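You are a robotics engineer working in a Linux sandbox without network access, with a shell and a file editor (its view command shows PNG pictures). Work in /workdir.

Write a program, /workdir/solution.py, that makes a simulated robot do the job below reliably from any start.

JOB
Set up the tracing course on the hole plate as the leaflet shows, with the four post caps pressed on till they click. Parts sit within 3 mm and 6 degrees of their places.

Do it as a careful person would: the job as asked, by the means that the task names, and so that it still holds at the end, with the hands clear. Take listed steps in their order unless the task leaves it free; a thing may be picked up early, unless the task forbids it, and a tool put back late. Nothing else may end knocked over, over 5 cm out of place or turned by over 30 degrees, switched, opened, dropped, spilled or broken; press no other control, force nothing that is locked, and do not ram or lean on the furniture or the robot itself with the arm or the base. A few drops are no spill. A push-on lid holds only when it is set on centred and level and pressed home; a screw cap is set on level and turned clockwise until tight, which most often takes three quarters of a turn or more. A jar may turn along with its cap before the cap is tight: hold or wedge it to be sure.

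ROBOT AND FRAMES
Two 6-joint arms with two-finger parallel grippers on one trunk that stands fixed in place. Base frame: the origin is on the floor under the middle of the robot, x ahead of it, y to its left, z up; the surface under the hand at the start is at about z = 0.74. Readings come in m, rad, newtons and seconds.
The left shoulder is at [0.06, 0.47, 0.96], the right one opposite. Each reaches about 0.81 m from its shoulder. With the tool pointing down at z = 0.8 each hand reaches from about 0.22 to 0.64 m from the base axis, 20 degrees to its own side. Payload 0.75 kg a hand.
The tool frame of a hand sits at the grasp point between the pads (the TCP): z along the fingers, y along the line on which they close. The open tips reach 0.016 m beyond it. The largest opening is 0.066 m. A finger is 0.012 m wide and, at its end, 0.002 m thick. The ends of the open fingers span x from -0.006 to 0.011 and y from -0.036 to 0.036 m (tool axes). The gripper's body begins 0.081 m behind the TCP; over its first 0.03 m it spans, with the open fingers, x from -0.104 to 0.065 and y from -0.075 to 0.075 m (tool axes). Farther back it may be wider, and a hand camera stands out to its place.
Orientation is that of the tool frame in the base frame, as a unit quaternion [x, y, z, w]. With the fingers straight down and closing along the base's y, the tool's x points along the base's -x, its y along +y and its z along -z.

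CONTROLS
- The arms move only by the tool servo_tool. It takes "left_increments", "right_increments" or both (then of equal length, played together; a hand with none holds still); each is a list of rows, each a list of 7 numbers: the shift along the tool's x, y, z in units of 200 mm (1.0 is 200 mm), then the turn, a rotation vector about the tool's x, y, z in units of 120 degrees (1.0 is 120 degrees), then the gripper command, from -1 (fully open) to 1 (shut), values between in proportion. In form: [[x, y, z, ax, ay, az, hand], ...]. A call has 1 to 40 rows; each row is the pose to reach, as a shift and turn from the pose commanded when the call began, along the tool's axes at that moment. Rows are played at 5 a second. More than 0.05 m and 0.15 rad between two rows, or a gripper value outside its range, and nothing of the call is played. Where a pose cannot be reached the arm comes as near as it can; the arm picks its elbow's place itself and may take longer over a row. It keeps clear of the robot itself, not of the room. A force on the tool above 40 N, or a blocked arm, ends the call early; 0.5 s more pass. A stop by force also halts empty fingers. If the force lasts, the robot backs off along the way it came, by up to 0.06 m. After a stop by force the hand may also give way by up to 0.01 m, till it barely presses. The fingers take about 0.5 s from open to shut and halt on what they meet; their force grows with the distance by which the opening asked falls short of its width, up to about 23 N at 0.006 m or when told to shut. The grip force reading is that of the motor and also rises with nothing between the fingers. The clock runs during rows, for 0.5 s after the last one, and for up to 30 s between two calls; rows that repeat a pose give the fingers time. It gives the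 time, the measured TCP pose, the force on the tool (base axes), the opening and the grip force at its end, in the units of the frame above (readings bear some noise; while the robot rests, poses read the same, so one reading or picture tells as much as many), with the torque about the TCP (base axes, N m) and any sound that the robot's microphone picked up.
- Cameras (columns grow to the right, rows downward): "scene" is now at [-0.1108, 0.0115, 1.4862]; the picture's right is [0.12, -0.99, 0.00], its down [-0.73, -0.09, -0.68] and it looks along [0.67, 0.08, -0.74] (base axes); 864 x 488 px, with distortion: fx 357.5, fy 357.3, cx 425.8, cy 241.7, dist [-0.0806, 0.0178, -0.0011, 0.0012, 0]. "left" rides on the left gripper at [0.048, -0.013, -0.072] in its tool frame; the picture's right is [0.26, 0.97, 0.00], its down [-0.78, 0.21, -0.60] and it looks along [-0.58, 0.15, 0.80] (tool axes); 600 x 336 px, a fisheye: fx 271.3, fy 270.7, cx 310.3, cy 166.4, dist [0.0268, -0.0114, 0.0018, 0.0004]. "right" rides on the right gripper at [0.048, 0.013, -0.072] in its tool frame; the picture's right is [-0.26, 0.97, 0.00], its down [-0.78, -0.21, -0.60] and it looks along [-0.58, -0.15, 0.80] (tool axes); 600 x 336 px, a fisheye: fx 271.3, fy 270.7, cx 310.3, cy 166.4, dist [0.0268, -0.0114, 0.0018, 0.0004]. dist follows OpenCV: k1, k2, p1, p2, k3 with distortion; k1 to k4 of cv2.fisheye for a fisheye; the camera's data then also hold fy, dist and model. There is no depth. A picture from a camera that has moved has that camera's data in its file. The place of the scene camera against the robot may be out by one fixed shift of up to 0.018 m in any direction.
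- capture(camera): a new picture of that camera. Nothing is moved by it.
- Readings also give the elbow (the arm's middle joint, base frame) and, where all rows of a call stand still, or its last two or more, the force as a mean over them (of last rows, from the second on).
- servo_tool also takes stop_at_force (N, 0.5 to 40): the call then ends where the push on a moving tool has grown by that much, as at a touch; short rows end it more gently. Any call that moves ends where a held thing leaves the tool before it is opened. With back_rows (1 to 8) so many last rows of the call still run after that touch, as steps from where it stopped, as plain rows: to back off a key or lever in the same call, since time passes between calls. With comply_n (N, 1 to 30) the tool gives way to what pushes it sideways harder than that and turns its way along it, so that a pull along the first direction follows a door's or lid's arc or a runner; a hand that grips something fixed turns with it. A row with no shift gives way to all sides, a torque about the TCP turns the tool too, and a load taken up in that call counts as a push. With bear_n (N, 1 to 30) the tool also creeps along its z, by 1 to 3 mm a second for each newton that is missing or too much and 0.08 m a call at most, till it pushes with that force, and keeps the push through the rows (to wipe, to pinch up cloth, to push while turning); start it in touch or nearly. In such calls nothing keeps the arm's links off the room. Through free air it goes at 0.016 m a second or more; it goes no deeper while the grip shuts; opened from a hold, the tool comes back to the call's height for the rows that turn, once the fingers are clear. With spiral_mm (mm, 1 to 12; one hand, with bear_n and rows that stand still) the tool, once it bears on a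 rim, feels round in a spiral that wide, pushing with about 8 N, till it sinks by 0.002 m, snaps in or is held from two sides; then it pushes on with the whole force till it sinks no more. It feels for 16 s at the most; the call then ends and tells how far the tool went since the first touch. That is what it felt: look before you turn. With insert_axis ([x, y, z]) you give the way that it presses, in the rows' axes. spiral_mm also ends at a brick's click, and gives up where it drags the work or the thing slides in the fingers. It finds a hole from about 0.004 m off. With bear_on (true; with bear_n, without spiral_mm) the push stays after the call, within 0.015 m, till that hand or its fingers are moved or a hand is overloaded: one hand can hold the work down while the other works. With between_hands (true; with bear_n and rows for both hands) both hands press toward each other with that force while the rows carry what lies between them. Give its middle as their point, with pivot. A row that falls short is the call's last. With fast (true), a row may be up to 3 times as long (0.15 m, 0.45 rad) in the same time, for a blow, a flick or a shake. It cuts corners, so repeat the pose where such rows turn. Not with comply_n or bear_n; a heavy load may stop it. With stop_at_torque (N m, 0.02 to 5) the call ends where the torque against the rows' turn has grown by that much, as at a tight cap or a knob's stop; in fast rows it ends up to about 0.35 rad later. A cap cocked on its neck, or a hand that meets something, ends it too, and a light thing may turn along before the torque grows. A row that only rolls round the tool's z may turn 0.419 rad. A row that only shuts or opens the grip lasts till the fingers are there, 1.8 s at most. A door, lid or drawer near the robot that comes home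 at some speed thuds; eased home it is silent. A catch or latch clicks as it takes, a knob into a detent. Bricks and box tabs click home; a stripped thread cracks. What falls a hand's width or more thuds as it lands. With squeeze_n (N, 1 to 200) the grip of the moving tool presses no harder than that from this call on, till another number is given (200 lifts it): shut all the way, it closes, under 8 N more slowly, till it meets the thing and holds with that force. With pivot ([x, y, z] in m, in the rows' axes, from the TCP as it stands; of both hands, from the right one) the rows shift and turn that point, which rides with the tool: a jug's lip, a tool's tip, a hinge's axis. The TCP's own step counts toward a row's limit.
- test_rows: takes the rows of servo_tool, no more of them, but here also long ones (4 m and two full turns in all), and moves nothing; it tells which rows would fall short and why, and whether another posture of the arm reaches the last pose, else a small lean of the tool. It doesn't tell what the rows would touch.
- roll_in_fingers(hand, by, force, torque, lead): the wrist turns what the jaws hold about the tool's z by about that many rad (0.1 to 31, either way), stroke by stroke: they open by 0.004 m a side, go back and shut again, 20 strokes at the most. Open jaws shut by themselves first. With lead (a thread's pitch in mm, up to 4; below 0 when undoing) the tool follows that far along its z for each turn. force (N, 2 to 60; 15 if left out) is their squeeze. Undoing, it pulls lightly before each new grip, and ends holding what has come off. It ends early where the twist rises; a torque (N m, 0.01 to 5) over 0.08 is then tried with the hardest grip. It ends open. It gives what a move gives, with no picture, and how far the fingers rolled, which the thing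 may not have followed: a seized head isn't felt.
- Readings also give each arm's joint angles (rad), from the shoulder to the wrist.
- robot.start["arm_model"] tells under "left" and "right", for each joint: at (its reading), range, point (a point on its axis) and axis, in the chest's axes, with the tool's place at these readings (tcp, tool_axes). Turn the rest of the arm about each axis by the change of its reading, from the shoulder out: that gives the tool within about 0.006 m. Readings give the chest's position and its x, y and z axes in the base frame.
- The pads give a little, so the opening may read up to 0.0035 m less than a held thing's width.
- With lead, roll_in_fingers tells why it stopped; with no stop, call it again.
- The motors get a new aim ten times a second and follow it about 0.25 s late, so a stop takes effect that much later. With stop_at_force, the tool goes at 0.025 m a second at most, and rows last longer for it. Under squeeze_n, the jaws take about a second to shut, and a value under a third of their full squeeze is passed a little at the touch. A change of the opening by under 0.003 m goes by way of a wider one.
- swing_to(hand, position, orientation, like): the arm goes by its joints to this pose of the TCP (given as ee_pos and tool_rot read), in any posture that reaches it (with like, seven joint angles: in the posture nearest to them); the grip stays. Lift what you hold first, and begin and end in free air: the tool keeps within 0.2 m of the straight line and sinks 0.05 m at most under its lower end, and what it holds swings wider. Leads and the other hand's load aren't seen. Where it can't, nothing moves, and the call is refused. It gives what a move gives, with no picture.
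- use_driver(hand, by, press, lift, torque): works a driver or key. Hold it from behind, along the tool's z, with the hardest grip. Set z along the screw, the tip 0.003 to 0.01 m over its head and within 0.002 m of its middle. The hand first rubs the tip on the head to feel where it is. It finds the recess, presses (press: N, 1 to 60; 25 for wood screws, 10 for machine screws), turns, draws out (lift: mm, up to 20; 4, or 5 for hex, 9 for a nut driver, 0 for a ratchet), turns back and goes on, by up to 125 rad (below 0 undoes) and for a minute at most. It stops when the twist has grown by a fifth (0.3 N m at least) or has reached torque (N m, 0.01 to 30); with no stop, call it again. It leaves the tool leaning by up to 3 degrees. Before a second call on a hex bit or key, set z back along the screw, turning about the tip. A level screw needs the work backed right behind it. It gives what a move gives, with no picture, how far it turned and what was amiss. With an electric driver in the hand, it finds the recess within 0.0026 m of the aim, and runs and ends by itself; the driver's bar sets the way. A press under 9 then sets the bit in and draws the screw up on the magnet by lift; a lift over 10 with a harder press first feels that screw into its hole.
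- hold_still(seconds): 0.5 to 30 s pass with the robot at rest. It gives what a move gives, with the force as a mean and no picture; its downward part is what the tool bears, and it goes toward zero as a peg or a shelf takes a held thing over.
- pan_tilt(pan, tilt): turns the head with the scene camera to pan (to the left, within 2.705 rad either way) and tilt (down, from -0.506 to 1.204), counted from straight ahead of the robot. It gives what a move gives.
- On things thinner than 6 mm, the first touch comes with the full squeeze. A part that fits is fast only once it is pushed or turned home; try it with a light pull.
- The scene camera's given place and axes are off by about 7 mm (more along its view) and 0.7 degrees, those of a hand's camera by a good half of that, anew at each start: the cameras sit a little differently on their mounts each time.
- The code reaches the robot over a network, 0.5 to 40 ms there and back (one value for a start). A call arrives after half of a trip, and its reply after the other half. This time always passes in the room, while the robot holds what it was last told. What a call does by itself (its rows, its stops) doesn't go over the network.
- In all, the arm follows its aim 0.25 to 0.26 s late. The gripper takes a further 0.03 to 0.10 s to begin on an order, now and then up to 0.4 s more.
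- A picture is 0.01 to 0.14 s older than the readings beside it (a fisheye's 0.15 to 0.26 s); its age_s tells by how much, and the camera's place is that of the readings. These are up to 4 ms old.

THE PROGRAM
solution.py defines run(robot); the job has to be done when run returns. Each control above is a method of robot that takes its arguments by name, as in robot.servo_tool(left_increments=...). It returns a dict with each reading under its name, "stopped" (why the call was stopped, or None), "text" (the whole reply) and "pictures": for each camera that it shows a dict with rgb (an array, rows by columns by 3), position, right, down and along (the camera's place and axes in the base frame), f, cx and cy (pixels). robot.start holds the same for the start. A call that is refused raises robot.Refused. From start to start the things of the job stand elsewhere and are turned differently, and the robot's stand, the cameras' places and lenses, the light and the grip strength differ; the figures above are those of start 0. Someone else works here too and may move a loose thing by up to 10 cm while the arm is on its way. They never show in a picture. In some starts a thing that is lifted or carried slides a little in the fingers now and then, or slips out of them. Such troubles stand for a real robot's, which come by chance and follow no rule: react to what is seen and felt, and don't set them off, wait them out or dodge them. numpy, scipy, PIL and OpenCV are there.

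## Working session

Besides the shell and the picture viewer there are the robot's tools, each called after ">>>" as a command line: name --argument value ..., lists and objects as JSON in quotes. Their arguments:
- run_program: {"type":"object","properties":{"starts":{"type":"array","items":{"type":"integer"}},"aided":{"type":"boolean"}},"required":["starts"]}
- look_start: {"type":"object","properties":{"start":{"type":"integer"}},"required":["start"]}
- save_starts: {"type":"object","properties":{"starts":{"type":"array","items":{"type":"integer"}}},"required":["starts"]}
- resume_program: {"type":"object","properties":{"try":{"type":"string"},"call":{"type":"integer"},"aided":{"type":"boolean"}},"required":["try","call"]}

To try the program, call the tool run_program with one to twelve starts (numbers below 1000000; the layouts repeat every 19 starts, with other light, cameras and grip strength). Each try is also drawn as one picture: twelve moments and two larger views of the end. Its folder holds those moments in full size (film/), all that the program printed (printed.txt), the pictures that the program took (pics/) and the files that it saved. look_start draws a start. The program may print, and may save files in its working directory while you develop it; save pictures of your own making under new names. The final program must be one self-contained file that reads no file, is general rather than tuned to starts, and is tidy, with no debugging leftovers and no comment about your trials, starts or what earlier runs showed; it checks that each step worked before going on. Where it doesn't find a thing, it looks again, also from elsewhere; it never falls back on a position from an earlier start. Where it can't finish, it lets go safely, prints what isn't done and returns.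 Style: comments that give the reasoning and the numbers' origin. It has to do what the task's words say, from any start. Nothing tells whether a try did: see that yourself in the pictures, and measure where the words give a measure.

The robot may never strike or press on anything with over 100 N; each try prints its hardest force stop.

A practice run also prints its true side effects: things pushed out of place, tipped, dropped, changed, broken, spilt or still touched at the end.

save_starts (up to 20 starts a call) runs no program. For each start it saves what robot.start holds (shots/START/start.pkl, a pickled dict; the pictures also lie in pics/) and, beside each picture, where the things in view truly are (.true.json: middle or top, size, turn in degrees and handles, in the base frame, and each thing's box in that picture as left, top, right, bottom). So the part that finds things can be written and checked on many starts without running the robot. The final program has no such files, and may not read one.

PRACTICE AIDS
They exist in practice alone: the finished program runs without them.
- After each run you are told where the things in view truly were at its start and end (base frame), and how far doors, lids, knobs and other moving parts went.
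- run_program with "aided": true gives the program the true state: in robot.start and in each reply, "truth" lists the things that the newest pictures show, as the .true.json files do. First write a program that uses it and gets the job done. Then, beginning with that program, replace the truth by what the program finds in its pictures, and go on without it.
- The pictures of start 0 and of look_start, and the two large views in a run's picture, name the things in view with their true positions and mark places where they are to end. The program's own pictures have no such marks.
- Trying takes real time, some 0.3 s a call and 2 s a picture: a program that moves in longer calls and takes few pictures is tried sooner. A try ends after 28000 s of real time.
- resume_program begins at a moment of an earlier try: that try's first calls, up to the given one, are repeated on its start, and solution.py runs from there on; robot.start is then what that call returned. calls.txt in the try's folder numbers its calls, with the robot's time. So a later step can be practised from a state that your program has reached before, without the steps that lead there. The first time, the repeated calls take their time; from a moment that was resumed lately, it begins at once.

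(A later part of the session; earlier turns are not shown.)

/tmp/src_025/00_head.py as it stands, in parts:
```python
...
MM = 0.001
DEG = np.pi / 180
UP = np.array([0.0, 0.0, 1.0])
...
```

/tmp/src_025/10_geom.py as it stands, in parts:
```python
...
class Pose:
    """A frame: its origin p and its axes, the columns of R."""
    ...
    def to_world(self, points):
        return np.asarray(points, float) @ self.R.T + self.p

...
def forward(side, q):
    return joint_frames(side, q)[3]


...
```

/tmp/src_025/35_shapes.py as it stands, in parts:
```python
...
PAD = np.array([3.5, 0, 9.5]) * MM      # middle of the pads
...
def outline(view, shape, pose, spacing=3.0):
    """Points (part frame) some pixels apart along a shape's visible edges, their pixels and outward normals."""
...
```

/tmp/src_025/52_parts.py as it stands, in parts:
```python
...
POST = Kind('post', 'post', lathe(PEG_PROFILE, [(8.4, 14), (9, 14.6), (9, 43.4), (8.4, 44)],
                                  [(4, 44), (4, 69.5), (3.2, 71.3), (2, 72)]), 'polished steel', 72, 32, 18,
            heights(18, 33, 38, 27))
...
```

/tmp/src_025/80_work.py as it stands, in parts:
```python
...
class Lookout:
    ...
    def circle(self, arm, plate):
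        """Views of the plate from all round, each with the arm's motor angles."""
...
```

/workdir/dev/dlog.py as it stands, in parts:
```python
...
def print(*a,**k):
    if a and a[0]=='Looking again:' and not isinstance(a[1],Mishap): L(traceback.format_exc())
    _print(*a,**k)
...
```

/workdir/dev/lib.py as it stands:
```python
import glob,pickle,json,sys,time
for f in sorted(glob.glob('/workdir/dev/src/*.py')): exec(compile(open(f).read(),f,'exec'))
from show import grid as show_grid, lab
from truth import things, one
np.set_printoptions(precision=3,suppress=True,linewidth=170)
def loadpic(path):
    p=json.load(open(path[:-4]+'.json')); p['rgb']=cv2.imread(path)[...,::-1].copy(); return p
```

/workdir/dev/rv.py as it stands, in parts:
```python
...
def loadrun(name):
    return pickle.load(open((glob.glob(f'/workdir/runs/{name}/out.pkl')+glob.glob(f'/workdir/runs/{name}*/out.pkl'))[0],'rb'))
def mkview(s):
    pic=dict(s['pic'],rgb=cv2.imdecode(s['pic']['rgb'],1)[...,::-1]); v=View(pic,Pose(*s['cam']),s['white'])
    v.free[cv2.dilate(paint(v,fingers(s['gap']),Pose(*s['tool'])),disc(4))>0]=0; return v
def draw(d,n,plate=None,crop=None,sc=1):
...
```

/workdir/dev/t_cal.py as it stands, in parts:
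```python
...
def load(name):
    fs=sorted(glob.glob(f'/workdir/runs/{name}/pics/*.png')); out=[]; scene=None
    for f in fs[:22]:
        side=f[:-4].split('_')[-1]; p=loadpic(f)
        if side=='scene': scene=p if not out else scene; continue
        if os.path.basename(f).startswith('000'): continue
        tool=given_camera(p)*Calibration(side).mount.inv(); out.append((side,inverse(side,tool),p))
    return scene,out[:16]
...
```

```bash
cd /workdir/dev; python3 rv.py 025_start83 84 85 88 151 152 p; python3 - <<'E'
from rv import *
d=loadrun('025_start83')
import itertools
N=d['nudges']
# the nudges near shot 151
q=d['shots'][152]['q']
for n in N:
    if n[0]=='left' and np.abs(n[2]-q).max()<0.06: print(n[1],(n[2]/DEG).round(2),((n[3]-n[2])/DEG).round(2),(n[5][:3]/MM).round(1),round(n[6]/MM,1),n[8])
E
```

```text
settle [ 31.59  26.79 116.03 -18.4   16.28  22.91] [ 0.51  0.81  0.25 -0.5   0.21  1.14] [-1.   0.5 -2.3] 1.3 [-4.0, 3.7, 16.1]
settle [ 31.51  26.78 115.98 -17.99  16.36  23.38] [ 0.59  0.95  0.3  -0.49  0.25  1.21] [-1.2  0.3 -2.4] 1.3 [-1.9, 2.7, 15.2]
settle [ 31.54  26.78 115.99 -18.01  16.38  22.69] [ 0.56  1.08  0.29  0.29  0.31 -0.02] [-1.   0.4 -2.3] 1.4 [-3.8, 2.6, 17.5]
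settle [ 31.54  26.8  115.86 -17.7   16.6   22.71] [0.56 1.2  0.42 0.23 0.12 0.59] [-1.   0.5 -2.5] 1.3 [-3.8, 3.2, 18.6]
settle [ 31.51  26.82 115.82 -17.58  16.68  22.13] [0.58 1.33 0.46 0.26 0.17 0.25] [-1.1  0.4 -2.3] 1.5 [-3.9, 3.2, 18.4]
settle [ 31.5   26.82 115.81 -17.47  16.66  22.17] [0.6  1.46 0.47 0.48 0.29 0.78] [-1.1  0.4 -2.4] 1.3 [0.4, 2.2, 21.0]
settle [ 31.51  26.87 115.6  -17.08  17.05  21.77] [ 0.59  1.55  0.67  0.34 -0.01  0.25] [-1.1  0.5 -2.4] 1.4 [-4.1, 4.6, 20.7]
settle [ 31.41  26.86 115.61 -16.52  16.99  21.58] [0.69 1.69 0.67 0.01 0.27 0.94] [-1.3  0.4 -2.5] 1.4 [-4.3, 3.9, 24.2]
settle [ 31.4   26.87 115.6  -16.28  17.    21.01] [ 0.7   1.83  0.68  0.38  0.38 -0.1 ] [-1.2  0.4 -2.4] 1.5 [-3.0, 2.0, 24.7]
settle [ 31.57  26.89 115.61 -17.81  17.01  22.82] [ 0.53  1.96  0.66 -0.61 -0.08  1.28] [ 1.   1.6 -1.7] 0.8 [-5.2, 3.9, 26.9]
```

View /tmp/g.png

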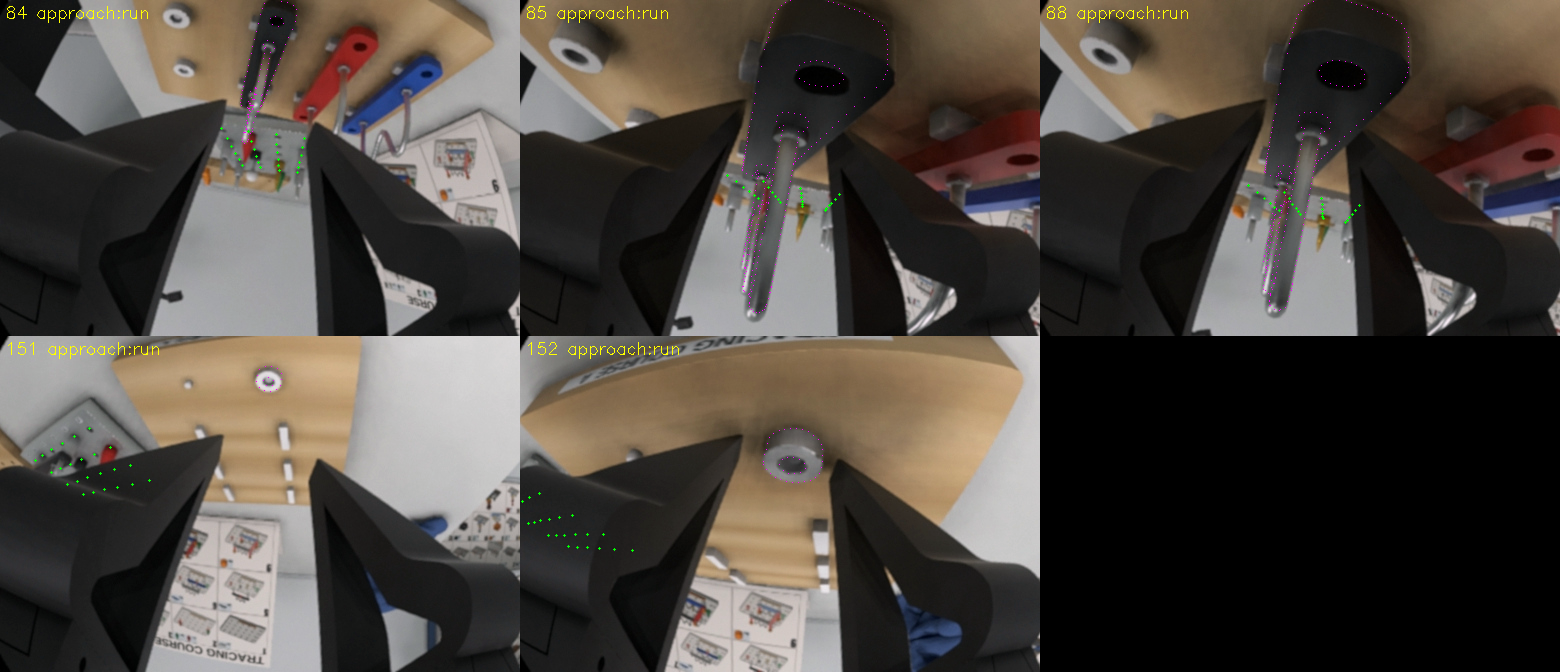

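```bash
cd /workdir/dev; cat > t_blk.py <<'E'
from rv import *
from collections import Counter
rows=[]
for r in sorted(glob.glob('/workdir/runs/02[2-9]_start*')):
    try: d=pickle.load(open(r+'/out.pkl','rb'))
    except Exception: continue
    N=d['nudges']; owed=0; top=0; cnt=0
    for a,b in zip(N,N[1:]+[N[0]]):
        same=a[1]==b[1]=='settle' and a[0]==b[0] and np.abs(a[2]-b[2]).max()<0.08 and abs(a[5][2]-b[5][2])<0.008
        if same:
            za,zb=[forward(x[0],x[2]+d['cal'][x[0]][:6]).to_world(PAD)[2] for x in (a,b)]
            moved=za-zb
            if b[6]>0:
                if moved>0.5*MM:
                    if owed>0: rows.append((r[-11:],owed,cnt,'moved',a[5][2]))
                    owed=0;cnt=0
                else: owed+=b[6]-moved; cnt+=1
        else:
            if owed>0: rows.append((r[-11:],owed,cnt,'end',a[5][2]))
            owed=0;cnt=0
for kind in ('moved','end'):
    print(kind,sorted(Counter(int(x[1]/MM) for x in rows if x[3]==kind).items()))
for x in rows:
    if x[1]>5*MM: print(x[0],round(x[1]/MM,1),x[2],x[3],round(x[4]/MM,1))
E
python3 t_blk.py
```

```text
moved [(0, 17), (1, 19), (2, 5), (3, 3), (4, 6), (5, 3), (6, 2), (7, 3), (8, 3), (9, 2), (10, 8), (11, 6), (12, 4), (14, 2), (19, 2)]
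end [(0, 18), (1, 3), (2, 1), (3, 3), (4, 5), (5, 8), (6, 14), (7, 14), (8, 21), (9, 18), (10, 10), (11, 7), (12, 6), (13, 7), (14, 3), (15, 8), (16, 2), (18, 1), (19, 1), (21, 1), (23, 1), (27, 1), (29, 1), (31, 1), (68, 1), (169, 1)]
022_start39 11.5 1 moved -2.4
022_start39 10.5 1 end -0.6
022_start39 15.4 2 end -1.3
022_start40 9.4 1 end 1.1
022_start43 6.8 1 end -0.0
022_start43 6.4 1 end -0.8
022_start43 9.8 1 end 0.3
022_start43 10.3 1 moved -2.7
022_start43 5.2 1 moved -4.1
022_start46 10.6 1 end -0.8
022_start46 7.5 1 end -2.2
022_start46 15.7 2 end 1.1
022_start46 6.0 1 end 4.0
022_start48 9.2 1 end -1.1
022_start50 11.5 1 moved -3.2
022_start50 6.1 1 end 0.5
022_start50 10.0 1 end -1.2
022_start50 15.1 2 end -0.9
022_start50 9.4 1 end -0.1
022_start50 8.5 1 end 0.2
022_start50 9.8 1 end -0.1
022_start50 10.8 1 moved -2.1
022_start52 6.8 1 end -0.9
022_start52 11.4 1 end -1.0
022_start52 9.2 1 end 2.5
022_start56 7.8 1 end 1.5
022_start56 8.4 1 end 0.4
023_start58 6.4 1 end 0.9
023_start58 8.1 1 moved -2.7
023_start58 8.1 1 end -0.1
023_start58 6.9 2 moved -3.6
023_start58 5.1 1 end -0.5
023_start58 10.3 1 end -0.1
023_start58 5.4 1 moved -6.5
023_start58 12.8 2 end 4.4
023_start58 8.6 1 end 0.6
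023_start58 13.4 17 end -1.6
023_start60 8.1 1 end -0.0
023_start60 9.4 1 moved -1.3
023_start60 22.0 2 end 1.5
023_start60 9.6 1 end -0.6
023_start62 6.8 1 end -0.4
023_start62 10.2 1 end 1.5
023_start62 5.9 1 end 0.6
023_start62 14.3 1 moved 4.1
023_start62 18.9 18 end -1.6
023_start62 11.7 1 end -1.5
023_start64 8.4 1 end -1.0
023_start64 5.7 1 moved -2.9
023_start64 27.0 29 end -2.3
023_start64 15.8 2 end 0.0
023_start64 8.1 1 end 0.5
023_start67 12.6 2 moved -2.8
023_start67 12.4 2 moved -1.9
023_start67 7.2 1 end 1.3
023_start67 9.7 1 end -0.2
023_start67 9.5 1 end -1.2
023_start68 8.4 1 end -1.0
023_start68 9.0 1 end -1.1
023_start68 6.1 1 end 0.9
023_start68 11.0 1 end -1.4
023_start68 10.3 1 end 1.7
023_start68 9.3 1 end 0.2
023_start72 6.2 1 end 2.1
023_start72 10.2 1 end -0.2
023_start72 11.9 1 end 0.2
023_start72 12.3 2 end 1.5
023_start73 10.2 1 end -1.4
023_start73 14.9 1 moved -3.6
023_start73 12.7 2 end -0.8
023_start73 169.0 109 end -2.7
023_start73 7.3 1 end 0.1
023_start73 9.4 1 end -1.1
023_start74 8.5 1 end -0.4
023_start74 14.9 15 end -1.9
023_start74 7.0 1 end 2.0
023_start74 15.0 17 end -2.0
023_start75 6.2 1 end 0.0
023_start75 11.1 1 moved -2.5
023_start75 9.2 12 end -1.2
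023_start75 7.9 1 moved -2.0
023_start75 11.0 1 end 0.5
024_start76 5.8 1 end 0.1
024_start76 10.3 1 moved -2.3
024_start77 7.8 1 end 1.5
024_start77 13.1 1 end 4.9
024_start77 19.4 2 end 1.8
024_start78 9.8 1 end 1.8
024_start78 8.7 1 end -1.1
024_start78 10.2 1 moved -3.5
024_start80 12.6 2 end 0.1
024_start82 14.1 17 end -1.9
024_start84 15.3 2 end 2.3
024_start84 7.0 1 end -0.0
024_start84 8.4 1 end 0.8
024_start85 7.4 1 end -0.3
024_start85 6.4 1 end -1.1
024_start85 14.8 2 end -1.1
024_start85 13.6 17 end -1.5
024_start85 8.6 1 end 1.8
024_start85 13.3 1 end 0.7
024_start88 10.7 1 moved -2.7
024_start88 5.8 1 end 0.7
024_start88 7.1 1 end 1.8
024_start88 10.4 1 end -0.9
024_start88 9.5 1 moved -1.5
024_start88 29.6 35 end -2.0
024_start89 8.7 1 end 0.2
024_start89 11.4 2 end 2.9
024_start89 13.4 2 end 2.0
024_start89 8.3 1 end -0.9
024_start90 23.9 2 end -5.4
024_start90 19.2 3 moved -1.8
024_start90 19.0 2 moved -3.7
024_start90 11.9 1 end 1.3
024_start90 7.3 1 moved -1.4
024_start90 10.9 1 moved -1.9
024_start90 7.8 1 end 0.4
024_start90 11.2 1 moved -3.8
025_start79 8.3 1 end 1.5
025_start81 13.4 2 end 1.8
025_start81 7.0 1 end -0.5
025_start83 7.6 1 end -0.4
025_start83 68.0 71 end -1.9
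025_start83 16.5 17 end -2.0
025_start83 7.2 1 end -0.8
025_start83 6.5 1 end 2.5
025_start83 9.5 1 end -1.1
025_start83 5.9 1 end -1.2
025_start83 31.4 26 end -2.2
025_start83 16.7 17 end -2.0
025_start83 12.2 1 moved -2.4
025_start83 8.2 1 end 0.9
025_start83 11.4 1 moved -2.2
025_start86 5.1 1 end 2.4
025_start86 7.8 1 moved -1.8
025_start87 8.5 1 moved -1.6
025_start87 7.3 1 end -0.3
025_start87 12.2 1 moved -2.3
025_start87 12.0 1 moved -3.7
025_start91 8.3 1 end 0.9
025_start91 12.4 2 end -0.6
025_start91 7.5 1 end 0.5
025_start91 8.6 1 end 1.3
025_start91 8.3 1 moved 3.3
025_start92 6.6 1 end -0.5
025_start92 9.5 1 end 1.3
025_start92 10.7 1 moved -3.7
025_start92 15.4 2 end -0.0
025_start92 8.2 1 end -1.3
025_start92 8.2 1 end -0.8
025_start93 5.9 1 end 1.5
025_start93 6.1 1 moved -1.6
025_start93 13.0 16 end -1.7
025_start93 14.0 17 end -1.6
025_start94 9.6 1 end -0.1
025_start94 9.6 1 end -0.7
025_start94 6.8 1 end 2.0
025_start94 11.5 1 end 0.3
025_start96 10.0 1 moved -2.0
025_start96 8.9 1 end 0.6
025_start96 15.8 2 end 1.2
```

```bash
cd /workdir/dev; grep -B9 -A2 MISHAP ../runs/025_start94/log.txt | cut -c1-260;  grep -B12 -A3 "MISHAP the zig" ../runs/025_start93/log.txt | cut -c1-300; grep -B42 -A1 "MISHAP the ring" ../runs/025_start93/log.txt | grep -v "inhand" | cut -c1-260
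```

```text
    #32 spot [-0.6  0.6  0. ] [-0.  -0.  -0.9] 0.73
    #33 spot [ 0.3 -0.1 -0.1] [-0.  0.  1.] 0.71
    #34 inhand [ 0.2  0.1 -0.1] [ 0.1 -0.9 -0. ] 0.70 gap 18.4
      press aim [ 2.5  0.  -0. ] got [-0.8  0.6 -1.4] sink 0.0 rot [-0.1 -0.5 -0. ] F [ -5 -11  10] 0.6,1.0,3.7|1 0.8,1.1,3.5|2 0.6,1.4,3.3|4
    #35 spot [0.6 0.2 0.1] [0.  0.  0.9] 0.69
    #35 check True [0.6 0.2 0.1]
t=238 start cone at A2 right tilt 48 turn 0 pad [ 0.  0. 23.] cost 1.4 from [311 137 750] to [587 -83 748] q [60 53 76 60 24 99] [ 25  63  52  54  52 -91] open [34. 34.]
    #36 spot [-0.5  1.2  0. ] [ 0.   0.  -0.8] 0.72
    #37 spot [ 0.2 -0.2  0. ] [ 0.  -0.   1.2] 0.04
!! MISHAP the start cone is not where it was
    #51 plate (array([ 0. , -2.1]), 0.01, 12)
    #52 plate (array([ 0.5, -0.7]), 0.07, 11)
    #82 plate (array([ 0.5, -0.5]), 0.09, 6)
    #83 inhand [-0.  -0.1  0.1] [-0.2  0.2  0.2] 0.74 gap 3.9
    #83 seat [-0.2  0.3 -0.8] holes 4 nb [ 0.1  0.4 -0.3]
      feel False #89 aim [0. 0.] swing 6 [-1.1,2.6,1.7;3.8,3.1|0] [-1.2,1.6,-0.2;6.3,0.3|-2] [-0.9,1.1,-0.3;6.2,-0.4|-1] [-0.1,1.8,-0.5;4.9,-1.7|-0] [-0.7,2.3,0.6;2.9,-4.9|-0] [-0.5,2.1,0.5;2.9,-5.7|1]
    #90 inhand [-0.1  0.5  1.4] [ 3.4  1.4 -0.7] 0.66 gap 3.9
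    #90 seat [ 0.4  0.4 -0.1] holes 1 nb [-0.1  0.3 -0.1]
      feel False #94 aim [-0.4  0. ] swing 17 [-0.8,-0.7,-0.4;6.1,1.0|-0] [-0.7,-0.4,0.4;3.9,-1.1|0] [-0.8,-0.1,0.4;1.4,-4.1|-0] [-0.3,-0.6,-1.1;7.8,-8.7|-2]
    #95 inhand [-0.1 -0.3 -0.4] [ 0.2 -0.3  0.6] 0.72 gap 3.9
    #95 seat [ 1.5  1.5 -0.3] holes 4 nb [ 0.2  0.2 -0.5]
      settle rot [ 3.4 -5.  -0.1] -0.7,-1.2,-0.6|-4 -0.7,-0.3,-1.3|3
      feel False #98 aim [-1.2 -0.4] swing 18 [-0.4,3.7,-0.1;5.2,0.4|0] [-1.2,0.1,0.0;4.5,0.7|-4] [0.6,-4.3,-3.8;3.8,-4.9|-3]
    #99 inhand [-2.3 -1.7  1.7] [1.1 8.6 3.1] 0.68 gap 3.9
!! MISHAP the zigzag contour does not sit in the fingers as it should
      put_back aim [  50.6 -221.4  -54.6] got [  49.9 -221.   -50.7] sink 28.0 rot [-0.1  0.6  8. ] F [-4 -6 13] -0.6,-0.7,13.6|0 -0.8,-0.1,6.4|-1 -0.4,0.1,4.2|2 0.4,0.7,3.9|7
    #113 plate (array([-0.8,  0.2]), -0.01, 5)
    #114 plate (array([-0.5,  0.8]), -0.07, 6)
    #149 plate (array([-0.1,  0.7]), -0.03, 6)
    #149 seat [ 0.3 -0.2 -0.5] holes 6 nb [-0.3 -0.1  0.1]
    #149 check True [-0.1  0.7  0. ]
t=862 ring at E4 right tilt 48 turn 0 pad [0.  0.  7.8] cost 3.1 from [385 179 762] to [ 551 -123  800] q [64 65 47 -9 20 12] [ 27  41  89  74  27 -98] open [34. 34.]
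    #150 spot [3.4 2.3 0.1] [0. 0. 0.] 0.75
      settle rot [-0.  -0.2 -0.1] 0.5,0.1,3.4|0 -0.6,0.9,1.5|-0 0.4,0.5,1.5|-0 0.5,0.5,1.5|-0 0.6,-0.0,1.5|-0 -0.7,0.4,1.5|0 -0.2,0.3,1.4|0 -0.2,0.3,1.4|0 -0.2,0.4,1.6|0 0.7,0.6,1.7|0 1.0,0.1,1.7|0 0.6,0.3,1.6|0 0.6,0.3,1.6|0 0.7,0.7,1.5|1 0.6,0.5,1.6|0 0.5,0.
    #151 spot [-0.2  0.2 -0.1] [0. 0. 0.] 0.76
    #152 plate (array([-1.5, -1.9]), 0.18, 5)
    #153 seat [ 1.4  1.6 -0.2] holes 1 nb [-0.1  1.8 -0.4]
      feel_in aim [ 0.  0. 14.] got [ 2.  -0.7 18.8] sink 20.0 rot [ 0.2 -0.1 -0.1] F [-4 -2  9] -0.4,-0.6,5.0|0 1.2,0.4,5.0|4 1.5,1.5,4.8|5~
    #154 seat [ 1.3  1.9 -0.5] holes 0 nb [ 1.3  1.9 -0.5]
      feel_in aim [-0.4 -0.  14. ] got [ 1.3 -1.1 18.9] sink 20.0 rot [ 0.2 -0.1 -0.2] F [-6 -3  8] 0.4,-0.1,5.9|0 2.0,0.1,5.0|3 1.8,1.1,4.9|4~
    #155 seat [ 1.3  2.  -0.4] holes 1 nb [ 0.1  2.3 -0.5]
      feel_in aim [-0.4  0.4 14. ] got [ 1.1 -1.2 18.8] sink 20.0 rot [ 0.6 -0.5  0.2] F [-2 -1  8] 0.1,-0.4,6.4|1 1.2,0.3,4.9|3 2.1,0.6,4.8|5~
    #156 seat [ 1.4  1.7 -0.3] holes 1 nb [ 0.1  2.  -0.3]
      feel_in aim [-0.1  1.2 14. ] got [ 0.6  0.3 18.9] sink 20.0 rot [ 0.  -0.7 -0. ] F [-6 -4  9] -0.1,-0.8,5.0|1 1.1,0.2,4.9|4
    #157 seat [ 1.4  2.3 -0.3] holes 1 nb [ 0.2  2.2 -0.3]
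      feel_in aim [-1.2 -0.8 14. ] got [ 0.4 -3.  18.8] sink 20.0 rot [ 0.4 -0.2 -0.7] F [-2 -2 10] 1.3,-1.2,4.9|1 1.5,0.7,5.0|4 2.7,0.4,4.8|5~
    #158 seat [ 1.2  2.  -0.7] holes 1 nb [ 0.2  2.5 -0.5]
      feel_in aim [-1.6  0.4 14. ] got [-0.4 -0.1 19.3] sink 20.0 rot [ 0.5  0.2 -0. ] F [-6 -4  8] 0.6,0.1,6.2|-0 1.0,1.0,5.3|2 1.0,0.8,5.3|5
    #159 seat [ 1.3  2.4 -0.3] holes 0 nb [-0.   2.3 -0.4]
      feel_in aim [ 0.4  2.  14. ] got [ 1.6  1.7 19.2] sink 20.0 rot [ 0.2 -1.1  0.2] F [-5 -3 10] -0.3,0.2,5.6|-0 0.0,1.0,5.1|2 0.8,1.0,5.2|5
    #160 seat [ 1.5  2.1 -0.3] holes 1 nb [ 0.1  2.5 -0.5]
      feel_in aim [-1.6 -1.6 14. ] got [-0.9 -2.2 19. ] sink 20.0 rot [ 0.4 -0.  -0.2] F [-5 -3  8] 1.1,-0.2,6.5|0 0.9,0.9,5.2|2 0.9,0.4,5.0|5
    #161 seat [ 1.4  1.9 -0.4] holes 1 nb [ 0.5  2.3 -0.3]
      feel_in aim [-1.6  1.6 14. ] got [ 1.1  0.8 19.1] sink 20.0 rot [ 0.3 -0.3 -0.2] F [-3 -2  8] -0.6,-0.1,5.2|0 0.8,0.8,5.1|3 1.9,2.0,5.1|4~
    #162 seat [ 1.4  2.5 -0.4] holes 0 nb [ 1.4  2.5 -0.4]
      feel_in aim [-2.4  0.3 14. ] got [-0.7  0.3 19.1] sink 20.0 rot [ 0.3 -0.1 -0.3] F [-5 -3  9] 0.6,0.0,7.9|1 0.8,0.7,5.1|2 0.8,1.4,5.1|5
    #163 seat [ 1.3  1.9 -0.2] holes 0 nb [ 0.3  2.2 -0.2]
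!! MISHAP the ring does not go in
      feel_in aim [197.4 283.1 -35.8] got [196.8 282.8 -36.6] sink 20.0 rot [-0.1  0.  -3. ] F [-3 -9  4] -0.6,0.2,4.6|-0 -0.4,0.7,1.1|0 -0.2,0.5,0.9|1 0.0,-0.7,-0.8|0
```

```bash
cd /workdir/dev; grep -A44 "^t=862 ring" ../runs/025_start93/log.txt | grep inhand | head -5;  grep -A40 "MISHAP the ring" ../runs/025_start93/log.txt | grep -v "plate (" | cut -c1-220 | head -28; python3 - <<'E'
from rv import *
d=loadrun('025_start93'); ims=[]
for n in (152,153,158):
    s=d['shots'][n]; v=mkview(s); im=draw(d,n,None,None,3)
    if 'seat' in s:
        S=Pose(*s['seat'])*Pose(-0.052*UP)
        for p in outline(v,POST.seated_shape,S,2)[1]: cv2.circle(im,tuple(((p+.5)*3-.5).round().astype(int).tolist()),1,(0,255,0),-1)
    ims.append(im[150:750,600:1130])
show_grid(ims,3)
E
```

```text
    #152 inhand [-0.1 -1.   0.1] [0.2 0.4 0. ] 0.52 gap 17.7
    #153 inhand [ 1.6 -0.1 -0.5] [ 0.4 -0.1 -0. ] 0.64 gap 17.7
    #154 inhand [ 1.1  0.4 -0.3] [ 0.3 -0.4  0. ] 0.70 gap 17.5
    #155 inhand [-0.4 -0.4  0.1] [ 0.1 -0.1  0. ] 0.71 gap 17.5
    #156 inhand [-0.3  0.1  0.1] [ 0.2 -0.3  0. ] 0.66 gap 17.5
!! MISHAP the ring does not go in
      feel_in aim [197.4 283.1 -35.8] got [196.8 282.8 -36.6] sink 20.0 rot [-0.1  0.  -3. ] F [-3 -9  4] -0.6,0.2,4.6|-0 -0.4,0.7,1.1|0 -0.2,0.5,0.9|1 0.0,-0.7,-0.8|0
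      press aim [196.8 282.8 -40.3] got [197.9 282.8 -37.8] sink 20.0 rot [-0.1 -0.3 -3. ] F [ -6 -13  10] 0.2,-0.3,2.6|2 0.5,1.0,2.5|4
survey #180 plate [499.5 -55.9 762. ] -97.4 front 0.250 back 0.605 boards [([449.2, -326.5], -1), ([473.8, 210.4], -2)]
    ring [387, 248, 761]; ring [390, 181, 762]; cap [369, -400, 762]; cap [369, -350, 763]; cap [369, -300, 763]; cap [371, -250, 761]
t=1216 ring at E4 right tilt 48 turn 0 pad [0.  0.  7.8] cost 4.0 from [390 181 762] to [ 551 -123  800] q [64 67 45 -8 21 10] [ 27  41  89  73  27 -98] open [34. 34.]
    #180 spot [-1.3 -0.9 -0.1] [0. 0. 0.] 0.74
      settle rot [-0.2  0.  -0.1] -0.7,0.9,1.8|0 -0.2,0.8,1.8|0 -0.1,0.7,1.8|-1 -0.0,0.6,1.8|0 0.3,0.0,1.6|-0 0.3,-0.1,1.7|0 -0.0,0.8,2.1|1 0.3,0.6,1.8|0 0.2,0.0,1.8|-0 -0.1,0.2,1.9|1 0.3,0.1,1.9|1 0.0,0.8,1.6|0 0.2,0.8,
    #181 spot [-0.4  0.3 -0.2] [0. 0. 0.] 0.74
    #182 inhand [-0.4 -0.9 -0.1] [ 0.3 -0.2  0. ] 0.56 gap 17.7
    #183 inhand [ 0.7  0.  -0.2] [ 0.3 -0.2 -0. ] 0.61 gap 17.7
    #183 seat [ 2.   2.1 -0.2] holes 1 nb [-0.2  2.5 -0.4]
      feel_in aim [ 0.  0. 14.] got [-0.5 -0.3 14.2] sink 20.0 rot [-0.   0.4  0.2] F [-3 -2  3] 0.1,-0.1,5.1|-0 0.0,-0.6,0.2|0
      press aim [-0.5 -0.3 -2.5] got [ 0.6 -0.3 -0.8] sink 20.0 rot [0.3 0.6 0.2] F [-3  0 10] 0.4,-0.2,10.4|-0 0.1,-0.4,4.3|-0 0.4,0.1,2.0|1 0.7,0.8,1.7|2 0.7,1.0,1.6|2 0.6,1.0,1.8|2 0.5,1.0,1.7|6
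    #184 seat [ 0.3  1.1 -0.5] holes 4 nb [ 0.3  0.9 -0.1]
    #184 check True [-1.3 -1.8  0. ]
t=1195 stage ring left tilt 10 turn 0 pad [0.  0.  7.8] cost 0.3 from [387 248 762] to [275  34 740] q [ 34  24 118   2  29  -8] [64 38 94 -1 37  5] open [34. 34.]
    #185 spot [-0.   0.4  0. ] [0. 0. 0.] 0.85
    #186 spot [ 0.8 -0.4 -0.1] [0. 0. 0.] 0.81
    #187 inhand [ 0.3  0.7 -0.3] [-0.1 -0.  -0. ] 0.75 gap 18.6
      press aim [ 0.   0.  -2.5] got [ 0.8 -0.4 -1.2] sink 0.0 rot [-0.1  0.1  0.1] F [-3  6 15] -1.0,1.4,1.9|-0 -0.5,0.3,1.1|1 -0.2,-0.2,1.1|2 -0.1,-0.9,1.1|3 0.1,-0.9,1.3|9
    #188 spot [-0.3 -0.6  0. ] [0. 0. 0.] 0.78
    #188 check True [-0.3 -0.6  0. ]
t=1316 ring at E1 right tilt 0 turn 0 pad [0.  0.  7.8] cost 1.2 from [275  33 740] to [ 431 -110  800] q [67 55 61  0 65 -3] [44 43 72  0 66 -9] open [34. 34.]
    #189 spot [ 1.1  1.3 -0. ] [0. 0. 0.] 0.83
    #190 spot [-0.3  0.2 -0.1] [0. 0. 0.] 0.72
    #191 inhand [-0.8 -0.3  2.2] [ 0.  -0.3  0. ] 0.58 gap 19.0
    #192 inhand [ 0.6 -0.2 -1.5] [-0.   0.1 -0. ] 0.60 gap 19.0
```

View /tmp/g.png

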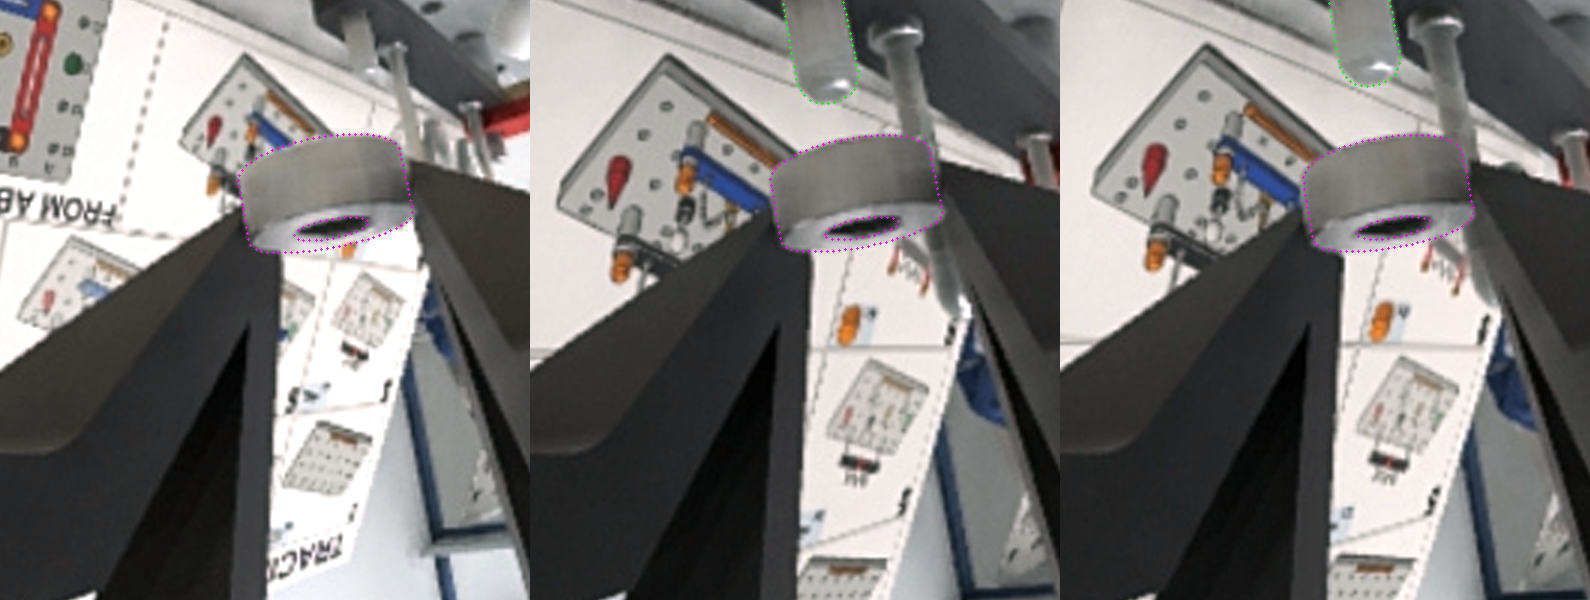

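```bash
cd /workdir/dev; grep -h "^t=.*contour\|feel False" ../runs/025_start93/log.txt ../runs/025_start87/log.txt ../runs/025_start91/log.txt ../runs/025_start83/log.txt | cut -c1-250
```

```text
t=221 stage zigzag contour left tilt 15 turn 0 pad [0.  0.  7.5] cost 1.6 from [455 211 769] to [335 -86 740] q [ 28  34  97  19  43 -77] [ 61  62  47   8  58 -32] open [36. 36.]
t=538 zigzag contour at B4-E4 right tilt 20 turn 165 pad [35.5  0.  21. ] cost 4.4 from [336 -90 737] to [559 -65 792] q [ 47  29 113  24  22 -49] [ 33  52  55  13  57 -40] open [19. 19.]
      feel False #89 aim [0. 0.] swing 6 [-1.1,2.6,1.7;3.8,3.1|0] [-1.2,1.6,-0.2;6.3,0.3|-2] [-0.9,1.1,-0.3;6.2,-0.4|-1] [-0.1,1.8,-0.5;4.9,-1.7|-0] [-0.7,2.3,0.6;2.9,-4.9|-0] [-0.5,2.1,0.5;2.9,-5.7|1]
      feel False #94 aim [-0.4  0. ] swing 17 [-0.8,-0.7,-0.4;6.1,1.0|-0] [-0.7,-0.4,0.4;3.9,-1.1|0] [-0.8,-0.1,0.4;1.4,-4.1|-0] [-0.3,-0.6,-1.1;7.8,-8.7|-2]
      feel False #98 aim [-1.2 -0.4] swing 18 [-0.4,3.7,-0.1;5.2,0.4|0] [-1.2,0.1,0.0;4.5,0.7|-4] [0.6,-4.3,-3.8;3.8,-4.9|-3]
t=771 zigzag contour at B4-E4 right tilt 20 turn 0 pad [-10.    0.    7.5] cost 2.6 from [340 -84 740] to [558 -65 792] q [ 49  34 106  27  26 -58] [ 34  62  38  16  67 -53] open [36. 31.]
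t=747 wave contour at B1-E1 left tilt 25 turn 0 pad [-10.    0.    1.5] cost 1.2 from [565 208 770] to [441 -50 792] q [ 18  50  68  29  57 -88] [ 47  60  45  22  61 -59] open [31. 36.]
t=920 arch contour at B1-B4 left tilt 25 turn 0 pad [0.  0.  1.5] cost 1.2 from [510 210 770] to [507   3 800] q [ 21  42  85  31  49 -90] [ 51  60  42 -20  61  51] open [36. 36.]
t=526 zigzag contour at B4-E4 left tilt 15 turn 0 pad [0. 0. 4.] cost 1.5 from [479 285 769] to [472  26 792] q [ 18  33  99  21  44 -88] [ 43  60  42  14  72 -68] open [36. 36.]
      feel False #97 aim [0. 0.] swing 7 [0.3,0.4,0.4;4.4,2.3|0] [-1.0,0.8,0.2;0.7,-1.3|-0] [0.5,1.2,1.5;-0.6,-1.7|-1] [0.9,0.3,0.7;-0.5,-1.5|0] ~[-1.2,-1.6,-2.5;-2.0,-6.5|-2] [0.8,-0.2,0.3;-2.7,-9.5|-1] ~[0.9,-1.0,-1.5;-2.1,-18.3|-3]
      feel False #112 aim [0. 0.] swing 11 [-0.5,1.1,0.7;-0.8,-1.6|-2] [-0.6,1.3,0.9;-1.0,-1.7|-1] ~[0.0,0.3,-0.6;-1.7,-1.8|-1] ~[1.1,2.6,2.1;-1.9,-1.8|-2] ~[0.3,0.9,1.4;-1.8,-1.8|-0] ~[0.6,1.0,0.9;-1.8,-1.9|-0] ~[-0.3,-0.2,-1.1;-1.8,-1.4|-0] ~[0.3,1
      feel False #127 aim [-0.4 -0.8] swing 13 [-0.2,-0.1,0.7;4.0,4.0|-0] [-0.6,-1.5,-0.2;0.9,0.7|-1] [-0.8,-2.2,-1.2;-1.3,-1.6|-1] [0.0,-1.2,-0.5;-1.6,-1.5|-1] ~[0.1,-0.6,0.4;-1.7,-1.6|-1] ~[-0.1,-1.6,-1.0;-1.3,-1.3|0] ~[0.2,-0.6,1.0;-1.6,-1.5|0] ~[
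      feel False #142 aim [-0.8  0.4] swing 13 [-1.2,0.9,0.1;2.1,1.8|-0] [-0.2,-0.1,-0.9;-1.3,-1.0|-1] [-0.2,1.3,0.0;-1.1,-0.9|-2] ~[-0.9,-1.9,-1.7;-1.1,-1.1|-0] ~[-0.8,0.2,-0.7;-1.2,-1.2|0] ~[-0.2,0.6,0.7;-1.3,-1.2|-0] ~[0.8,-0.1,-1.6;-1.1,-1.2|1] ~
t=1044 wave contour at B1-E1 left tilt 45 turn -150 pad [35.5  0.  27. ] cost 6.7 from [589 282 769] to [587 -10 792] q [   3   40   92   66   41 -109] [ 31  65  37  41  51 -65] open [19. 19.]
t=1133 stage arch contour left tilt 10 turn 0 pad [0.  0.  7.5] cost 1.6 from [534 284 769] to [335 -54 740] q [ 18  42  80  12  55 -80] [ 61  58  55   6  59 -32] open [36. 36.]
t=659 arch contour at B1-B4 right tilt 20 turn 0 pad [-10.    0.    7.5] cost 1.7 from [335 -53 741] to [512 -49 800] q [ 51  37  98  23  31 -58] [ 50  59  42 -19  72  72] open [36. 36.]
t=566 zigzag contour at B4-E4 left tilt 10 turn 0 pad [0.  0.  1.5] cost 0.8 from [513 246 769] to [493  61 792] q [ 23  41  84  11  51 -76] [46 56 48 -8 69 50] open [31. 36.]
t=703 stage wave contour left tilt 20 turn -165 pad [35.5  0.  21. ] cost 2.0 from [622 244 770] to [338 -51 740] q [ 13  54  56  20  63 -72] [ 58  44  82  10  35 -24] open [19. 19.]
t=652 wave contour at B1-E1 right tilt 10 turn 0 pad [0.  0.  7.5] cost 1.6 from [339 -53 740] to [496 -59 792] q [ 54  41  88   9  42 -43] [46 57 47 -7 70 46] open [31. 36.]
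      feel False #105 aim [0. 0.] swing 7 [-1.7,-0.5,-0.6;0.7,0.1|-1] [1.3,0.3,0.2;-0.1,-0.5|-2] [-0.3,-0.7,-0.6;-0.3,-0.7|-1] ~[-0.8,-0.7,-0.3;-9.5,-0.4|-2]
t=783 arch contour at B1-B4 left tilt 15 turn 0 pad [-10.    0.    1.5] cost 0.5 from [567 245 770] to [435  -1 800] q [ 18  49  68  16  59 -82] [ 48  51  58  11  60 -46] open [36. 36.]
t=537 zigzag contour at B4-E4 left tilt 40 turn 0 pad [-20.   0.   4.] cost 2.7 from [527 217 767] to [523 -71 792] q [  13   44   88   52   51 -112] [ 43  62  45  31  42 -50] open [31. 36.]
t=776 zigzag contour at B4-E4 left tilt 40 turn 0 pad [-20.   0.   4.] cost 3.4 from [526 218 768] to [523 -72 792] q [  13   43   89   52   50 -112] [ 43  62  45  31  42 -50] open [36. 36.]
t=911 wave contour at B1-E1 left tilt 55 turn -165 pad [35.5  0.  27. ] cost 7.4 from [635 218 771] to [641 -40 792] q [   6   55   68   68   57 -111] [ 34  67  38  46  31 -57] open [19. 19.]
t=1010 stage arch contour left tilt 10 turn 0 pad [0.  0.  7.5] cost 1.6 from [580 218 769] to [392  26 740] q [ 23  55  54  10  67 -71] [ 51  50  70   8  52 -43] open [36. 36.]
t=835 arch contour at B1-B4 right tilt 15 turn 0 pad [-10.    0.    7.5] cost 2.6 from [393  25 740] to [ 602 -114  800] q [ 53  54  63  11  50 -43] [35 62 35 -5 69 22] open [36. 36.]
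```

```bash
cd /workdir/dev; grep -A16 "^t=526 zig" ../runs/025_start87/log.txt | cut -c1-520; grep -A32 "^t=526 zig" ../runs/025_start87/log.txt | tail -15 | cut -c1-420; python3 rv.py 025_start87 90 94 97 98 105 112 p
```

```text
t=526 zigzag contour at B4-E4 left tilt 15 turn 0 pad [0. 0. 4.] cost 1.5 from [479 285 769] to [472  26 792] q [ 18  33  99  21  44 -88] [ 43  60  42  14  72 -68] open [36. 36.]
    #87 spot [-0.2 -1.3 -0.7] [-0.5  0.7 -0.1] 0.72
    #88 spot [ 0.2 -0.3  0.2] [-0.5 -0.4  0.1] 0.62
    #89 inhand [-1.2  0.5  1.4] [ 0.1  0.5 -0. ] 0.56 gap 21.3
    #89 plate (array([1. , 0.2]), -0.09, 8)
    #90 inhand [ 2.   0.2 -0.8] [-0.1  0.2  0.1] 0.57 gap 21.2
    #90 seat [-0.2 -0.3  0.3] holes 4 nb [-0.1 -0.2  0.4]
      feel False #97 aim [0. 0.] swing 7 [0.3,0.4,0.4;4.4,2.3|0] [-1.0,0.8,0.2;0.7,-1.3|-0] [0.5,1.2,1.5;-0.6,-1.7|-1] [0.9,0.3,0.7;-0.5,-1.5|0] ~[-1.2,-1.6,-2.5;-2.0,-6.5|-2] [0.8,-0.2,0.3;-2.7,-9.5|-1] ~[0.9,-1.0,-1.5;-2.1,-18.3|-3]
    #98 inhand [-0.5  0.1  0.3] [0.2 0.2 0.1] 0.57 gap 21.2
    #98 seat [-0.3 -0.3  0.3] holes 4 nb [-0.  -0.2  0.5]
      feel False #112 aim [0. 0.] swing 11 [-0.5,1.1,0.7;-0.8,-1.6|-2] [-0.6,1.3,0.9;-1.0,-1.7|-1] ~[0.0,0.3,-0.6;-1.7,-1.8|-1] ~[1.1,2.6,2.1;-1.9,-1.8|-2] ~[0.3,0.9,1.4;-1.8,-1.8|-0] ~[0.6,1.0,0.9;-1.8,-1.9|-0] ~[-0.3,-0.2,-1.1;-1.8,-1.4|-0] ~[0.3,1.2,0.9;-1.7,-1.6|1] ~[0.4,1.2,0.9;-1.8,-1.8|-0] ~[0.9,0.4,-0.2;-1.9,-2.1|0] ~[0.6,0.4,0.3;-2.0,-2.1|0] ~[-0.5,-0.8,-1.3;-1.7,-1.4|1] ~[-0.1,-0.0,-0.3;-1.2,-7.9|1] ~[0.5,0.9,0.5;-2.7,-11.6|-1]
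    #113 inhand [-0.2 -0.1 -0.2] [-0.3  2.2 -0.2] 0.64 gap 21.2
    #113 seat [-0.3  0.   0.5] holes 4 nb [ 0.1 -0.3  0.3]
      feel False #127 aim [-0.4 -0.8] swing 13 [-0.2,-0.1,0.7;4.0,4.0|-0] [-0.6,-1.5,-0.2;0.9,0.7|-1] [-0.8,-2.2,-1.2;-1.3,-1.6|-1] [0.0,-1.2,-0.5;-1.6,-1.5|-1] ~[0.1,-0.6,0.4;-1.7,-1.6|-1] ~[-0.1,-1.6,-1.0;-1.3,-1.3|0] ~[0.2,-0.6,1.0;-1.6,-1.5|0] ~[0.6,-0.1,0.5;-1.8,-1.6|0] ~[0.3,-2.2,-0.7;-1.6,-1.4|1] ~[0.6,-1.5,-1.2;-1.7,-1.5|0] ~[1.1,-2.4,-0.8;-1.5,-1.7|1] ~[1.0,-1.5,-1.0;-1.7,-1.5|1] ~[1.3,-1.9,-0.2;-1.7,-1.6|0] ~[-0.0,-2.6,-2.2;-1.6,-1.4|1]
    #128 inhand [0.1 0.  0. ] [-0.  0.  0.] 0.63 gap 21.2
    #128 seat [-0.1 -0.2  0.1] holes 4 nb [ 0.1 -0.1  0.3]
      feel False #142 aim [-0.8  0.4] swing 13 [-1.2,0.9,0.1;2.1,1.8|-0] [-0.2,-0.1,-0.9;-1.3,-1.0|-1] [-0.2,1.3,0.0;-1.1,-0.9|-2] ~[-0.9,-1.9,-1.7;-1.1,-1.1|-0] ~[-0.8,0.2,-0.7;-1.2,-1.2|0] ~[-0.2,0.6,0.7;-1.3,-1.2|-0] ~[0.8,-0.1,-1.6;-1.1,-1.2|1] ~[-0.4,-0.4,-1.1;-1.3,-1.2|0] ~[-0.5,-0.3,-1.5;-1.2,-1.1|2] ~[-0.1,-0.1,-0.6;-1.4,-1.0|1] ~[0.3,0.7,-0.1;-1.4,-1.2|2] ~[0.4,0.0,0.6;-1.4,-1.2|2] ~[0.9,0.1,-1.0;-1.4,-1.3|2] ~[-0.4,-0.4,-0.7;-1.3,-1.1|2]
    #143 seat [ 0.  -0.3  0.3] holes 5 nb [ 0.1 -0.1  0.3]
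      feel True #148 aim [1.2 1.2] swing 11 [0.6,1.0,0.2;-0.6,0.0|-1] [2.1,2.9,1.2;-1.2,0.1|-0] ~[1.6,1.2,0.5;-1.7,-1.3|-1] [1.8,1.4,0.5;-2.0,-1.5|-1] ~[0.0,0.5,-1.0;-9.9,-5.5|-3]
      press aim [-0.  -0.2 -2.5] got [ 2.   0.1 -1.5] sink 28.0 rot [-1.1 -1.4 -0.6] F [-2  1  9] 0.8,-0.4,19.5|-1 0.4,-0.4,13.5|-1 0.4,-0.7,8.4|-1 0.2,-0.5,4.1|-0 0.1,-1.5,2.3|2 -0.1,-2.0,1.1|1 -0.1,-1.8,1.1|0 -0.0,-1.9,1.2|0 -0.0,-1.9,1.2|0 -0.0,-2.2,1.0|1 -0.2,-2.2,1.0|1 -0.2,-2.0,1.1|1 -0.3,-2.1,1.1|1 -0.4,-1.8,1.2|1 -0.5,-1.5,1.3|1 -0.6,-1.5,1.3|1 -0.5,-1.5,1.3|1 -0.5,-1.8,1.1|2 -0.4,-1.9,1.1|2 -0.6,-1.9,1.1|2 -
    #149 inhand [ 0.1 -0.   0.1] [0.1 1.4 0.1] 0.57 gap 21.2
    #150 plate (array([-0.4, -0.7]), 0.04, 8)
    #150 seat [-0.1  0.3  0.4] holes 8 nb [ 0.1 -0.1  0.1]
    #150 check True [ 0.6 -0.5  0. ]
t=1044 wave contour at B1-E1 left tilt 45 turn -150 pad [35.5  0.  27. ] cost 6.7 from [589 282 769] to [587 -10 792] q [   3   40   92   66   41 -109] [ 31  65  37  41  51 -65] open [19. 19.]
    #151 spot [ 1.2 -2.5 -0.4] [-0.4 -0.2 -0.4] 0.60
    #152 spot [-0.7  1.6  1.6] [0.1 0.6 0.3] 0.56
    #153 inhand [0.7 0.3 0.6] [ 2.6 -0.1 -0.4] 0.71 gap 3.7
    #153 plate (array([ 0., -0.]), 0.04, 8)
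    #154 inhand [ 0.1  0.1 -0.1] [ 0.3 -0.1 -0. ] 0.70 gap 3.7
    #154 seat [0.3 0.3 0.3] holes 1 nb [0.3 0.4 0.3]
      feel True #157 aim [0. 0.] swing 3 [0.3,1.2,0.6;-2.2,-1.2|-1] [0.7,-1.0,-0.9;-2.4,-1.3|-0] ~[0.4,3.5,3.0;-10.1,-8.5|-2]
```

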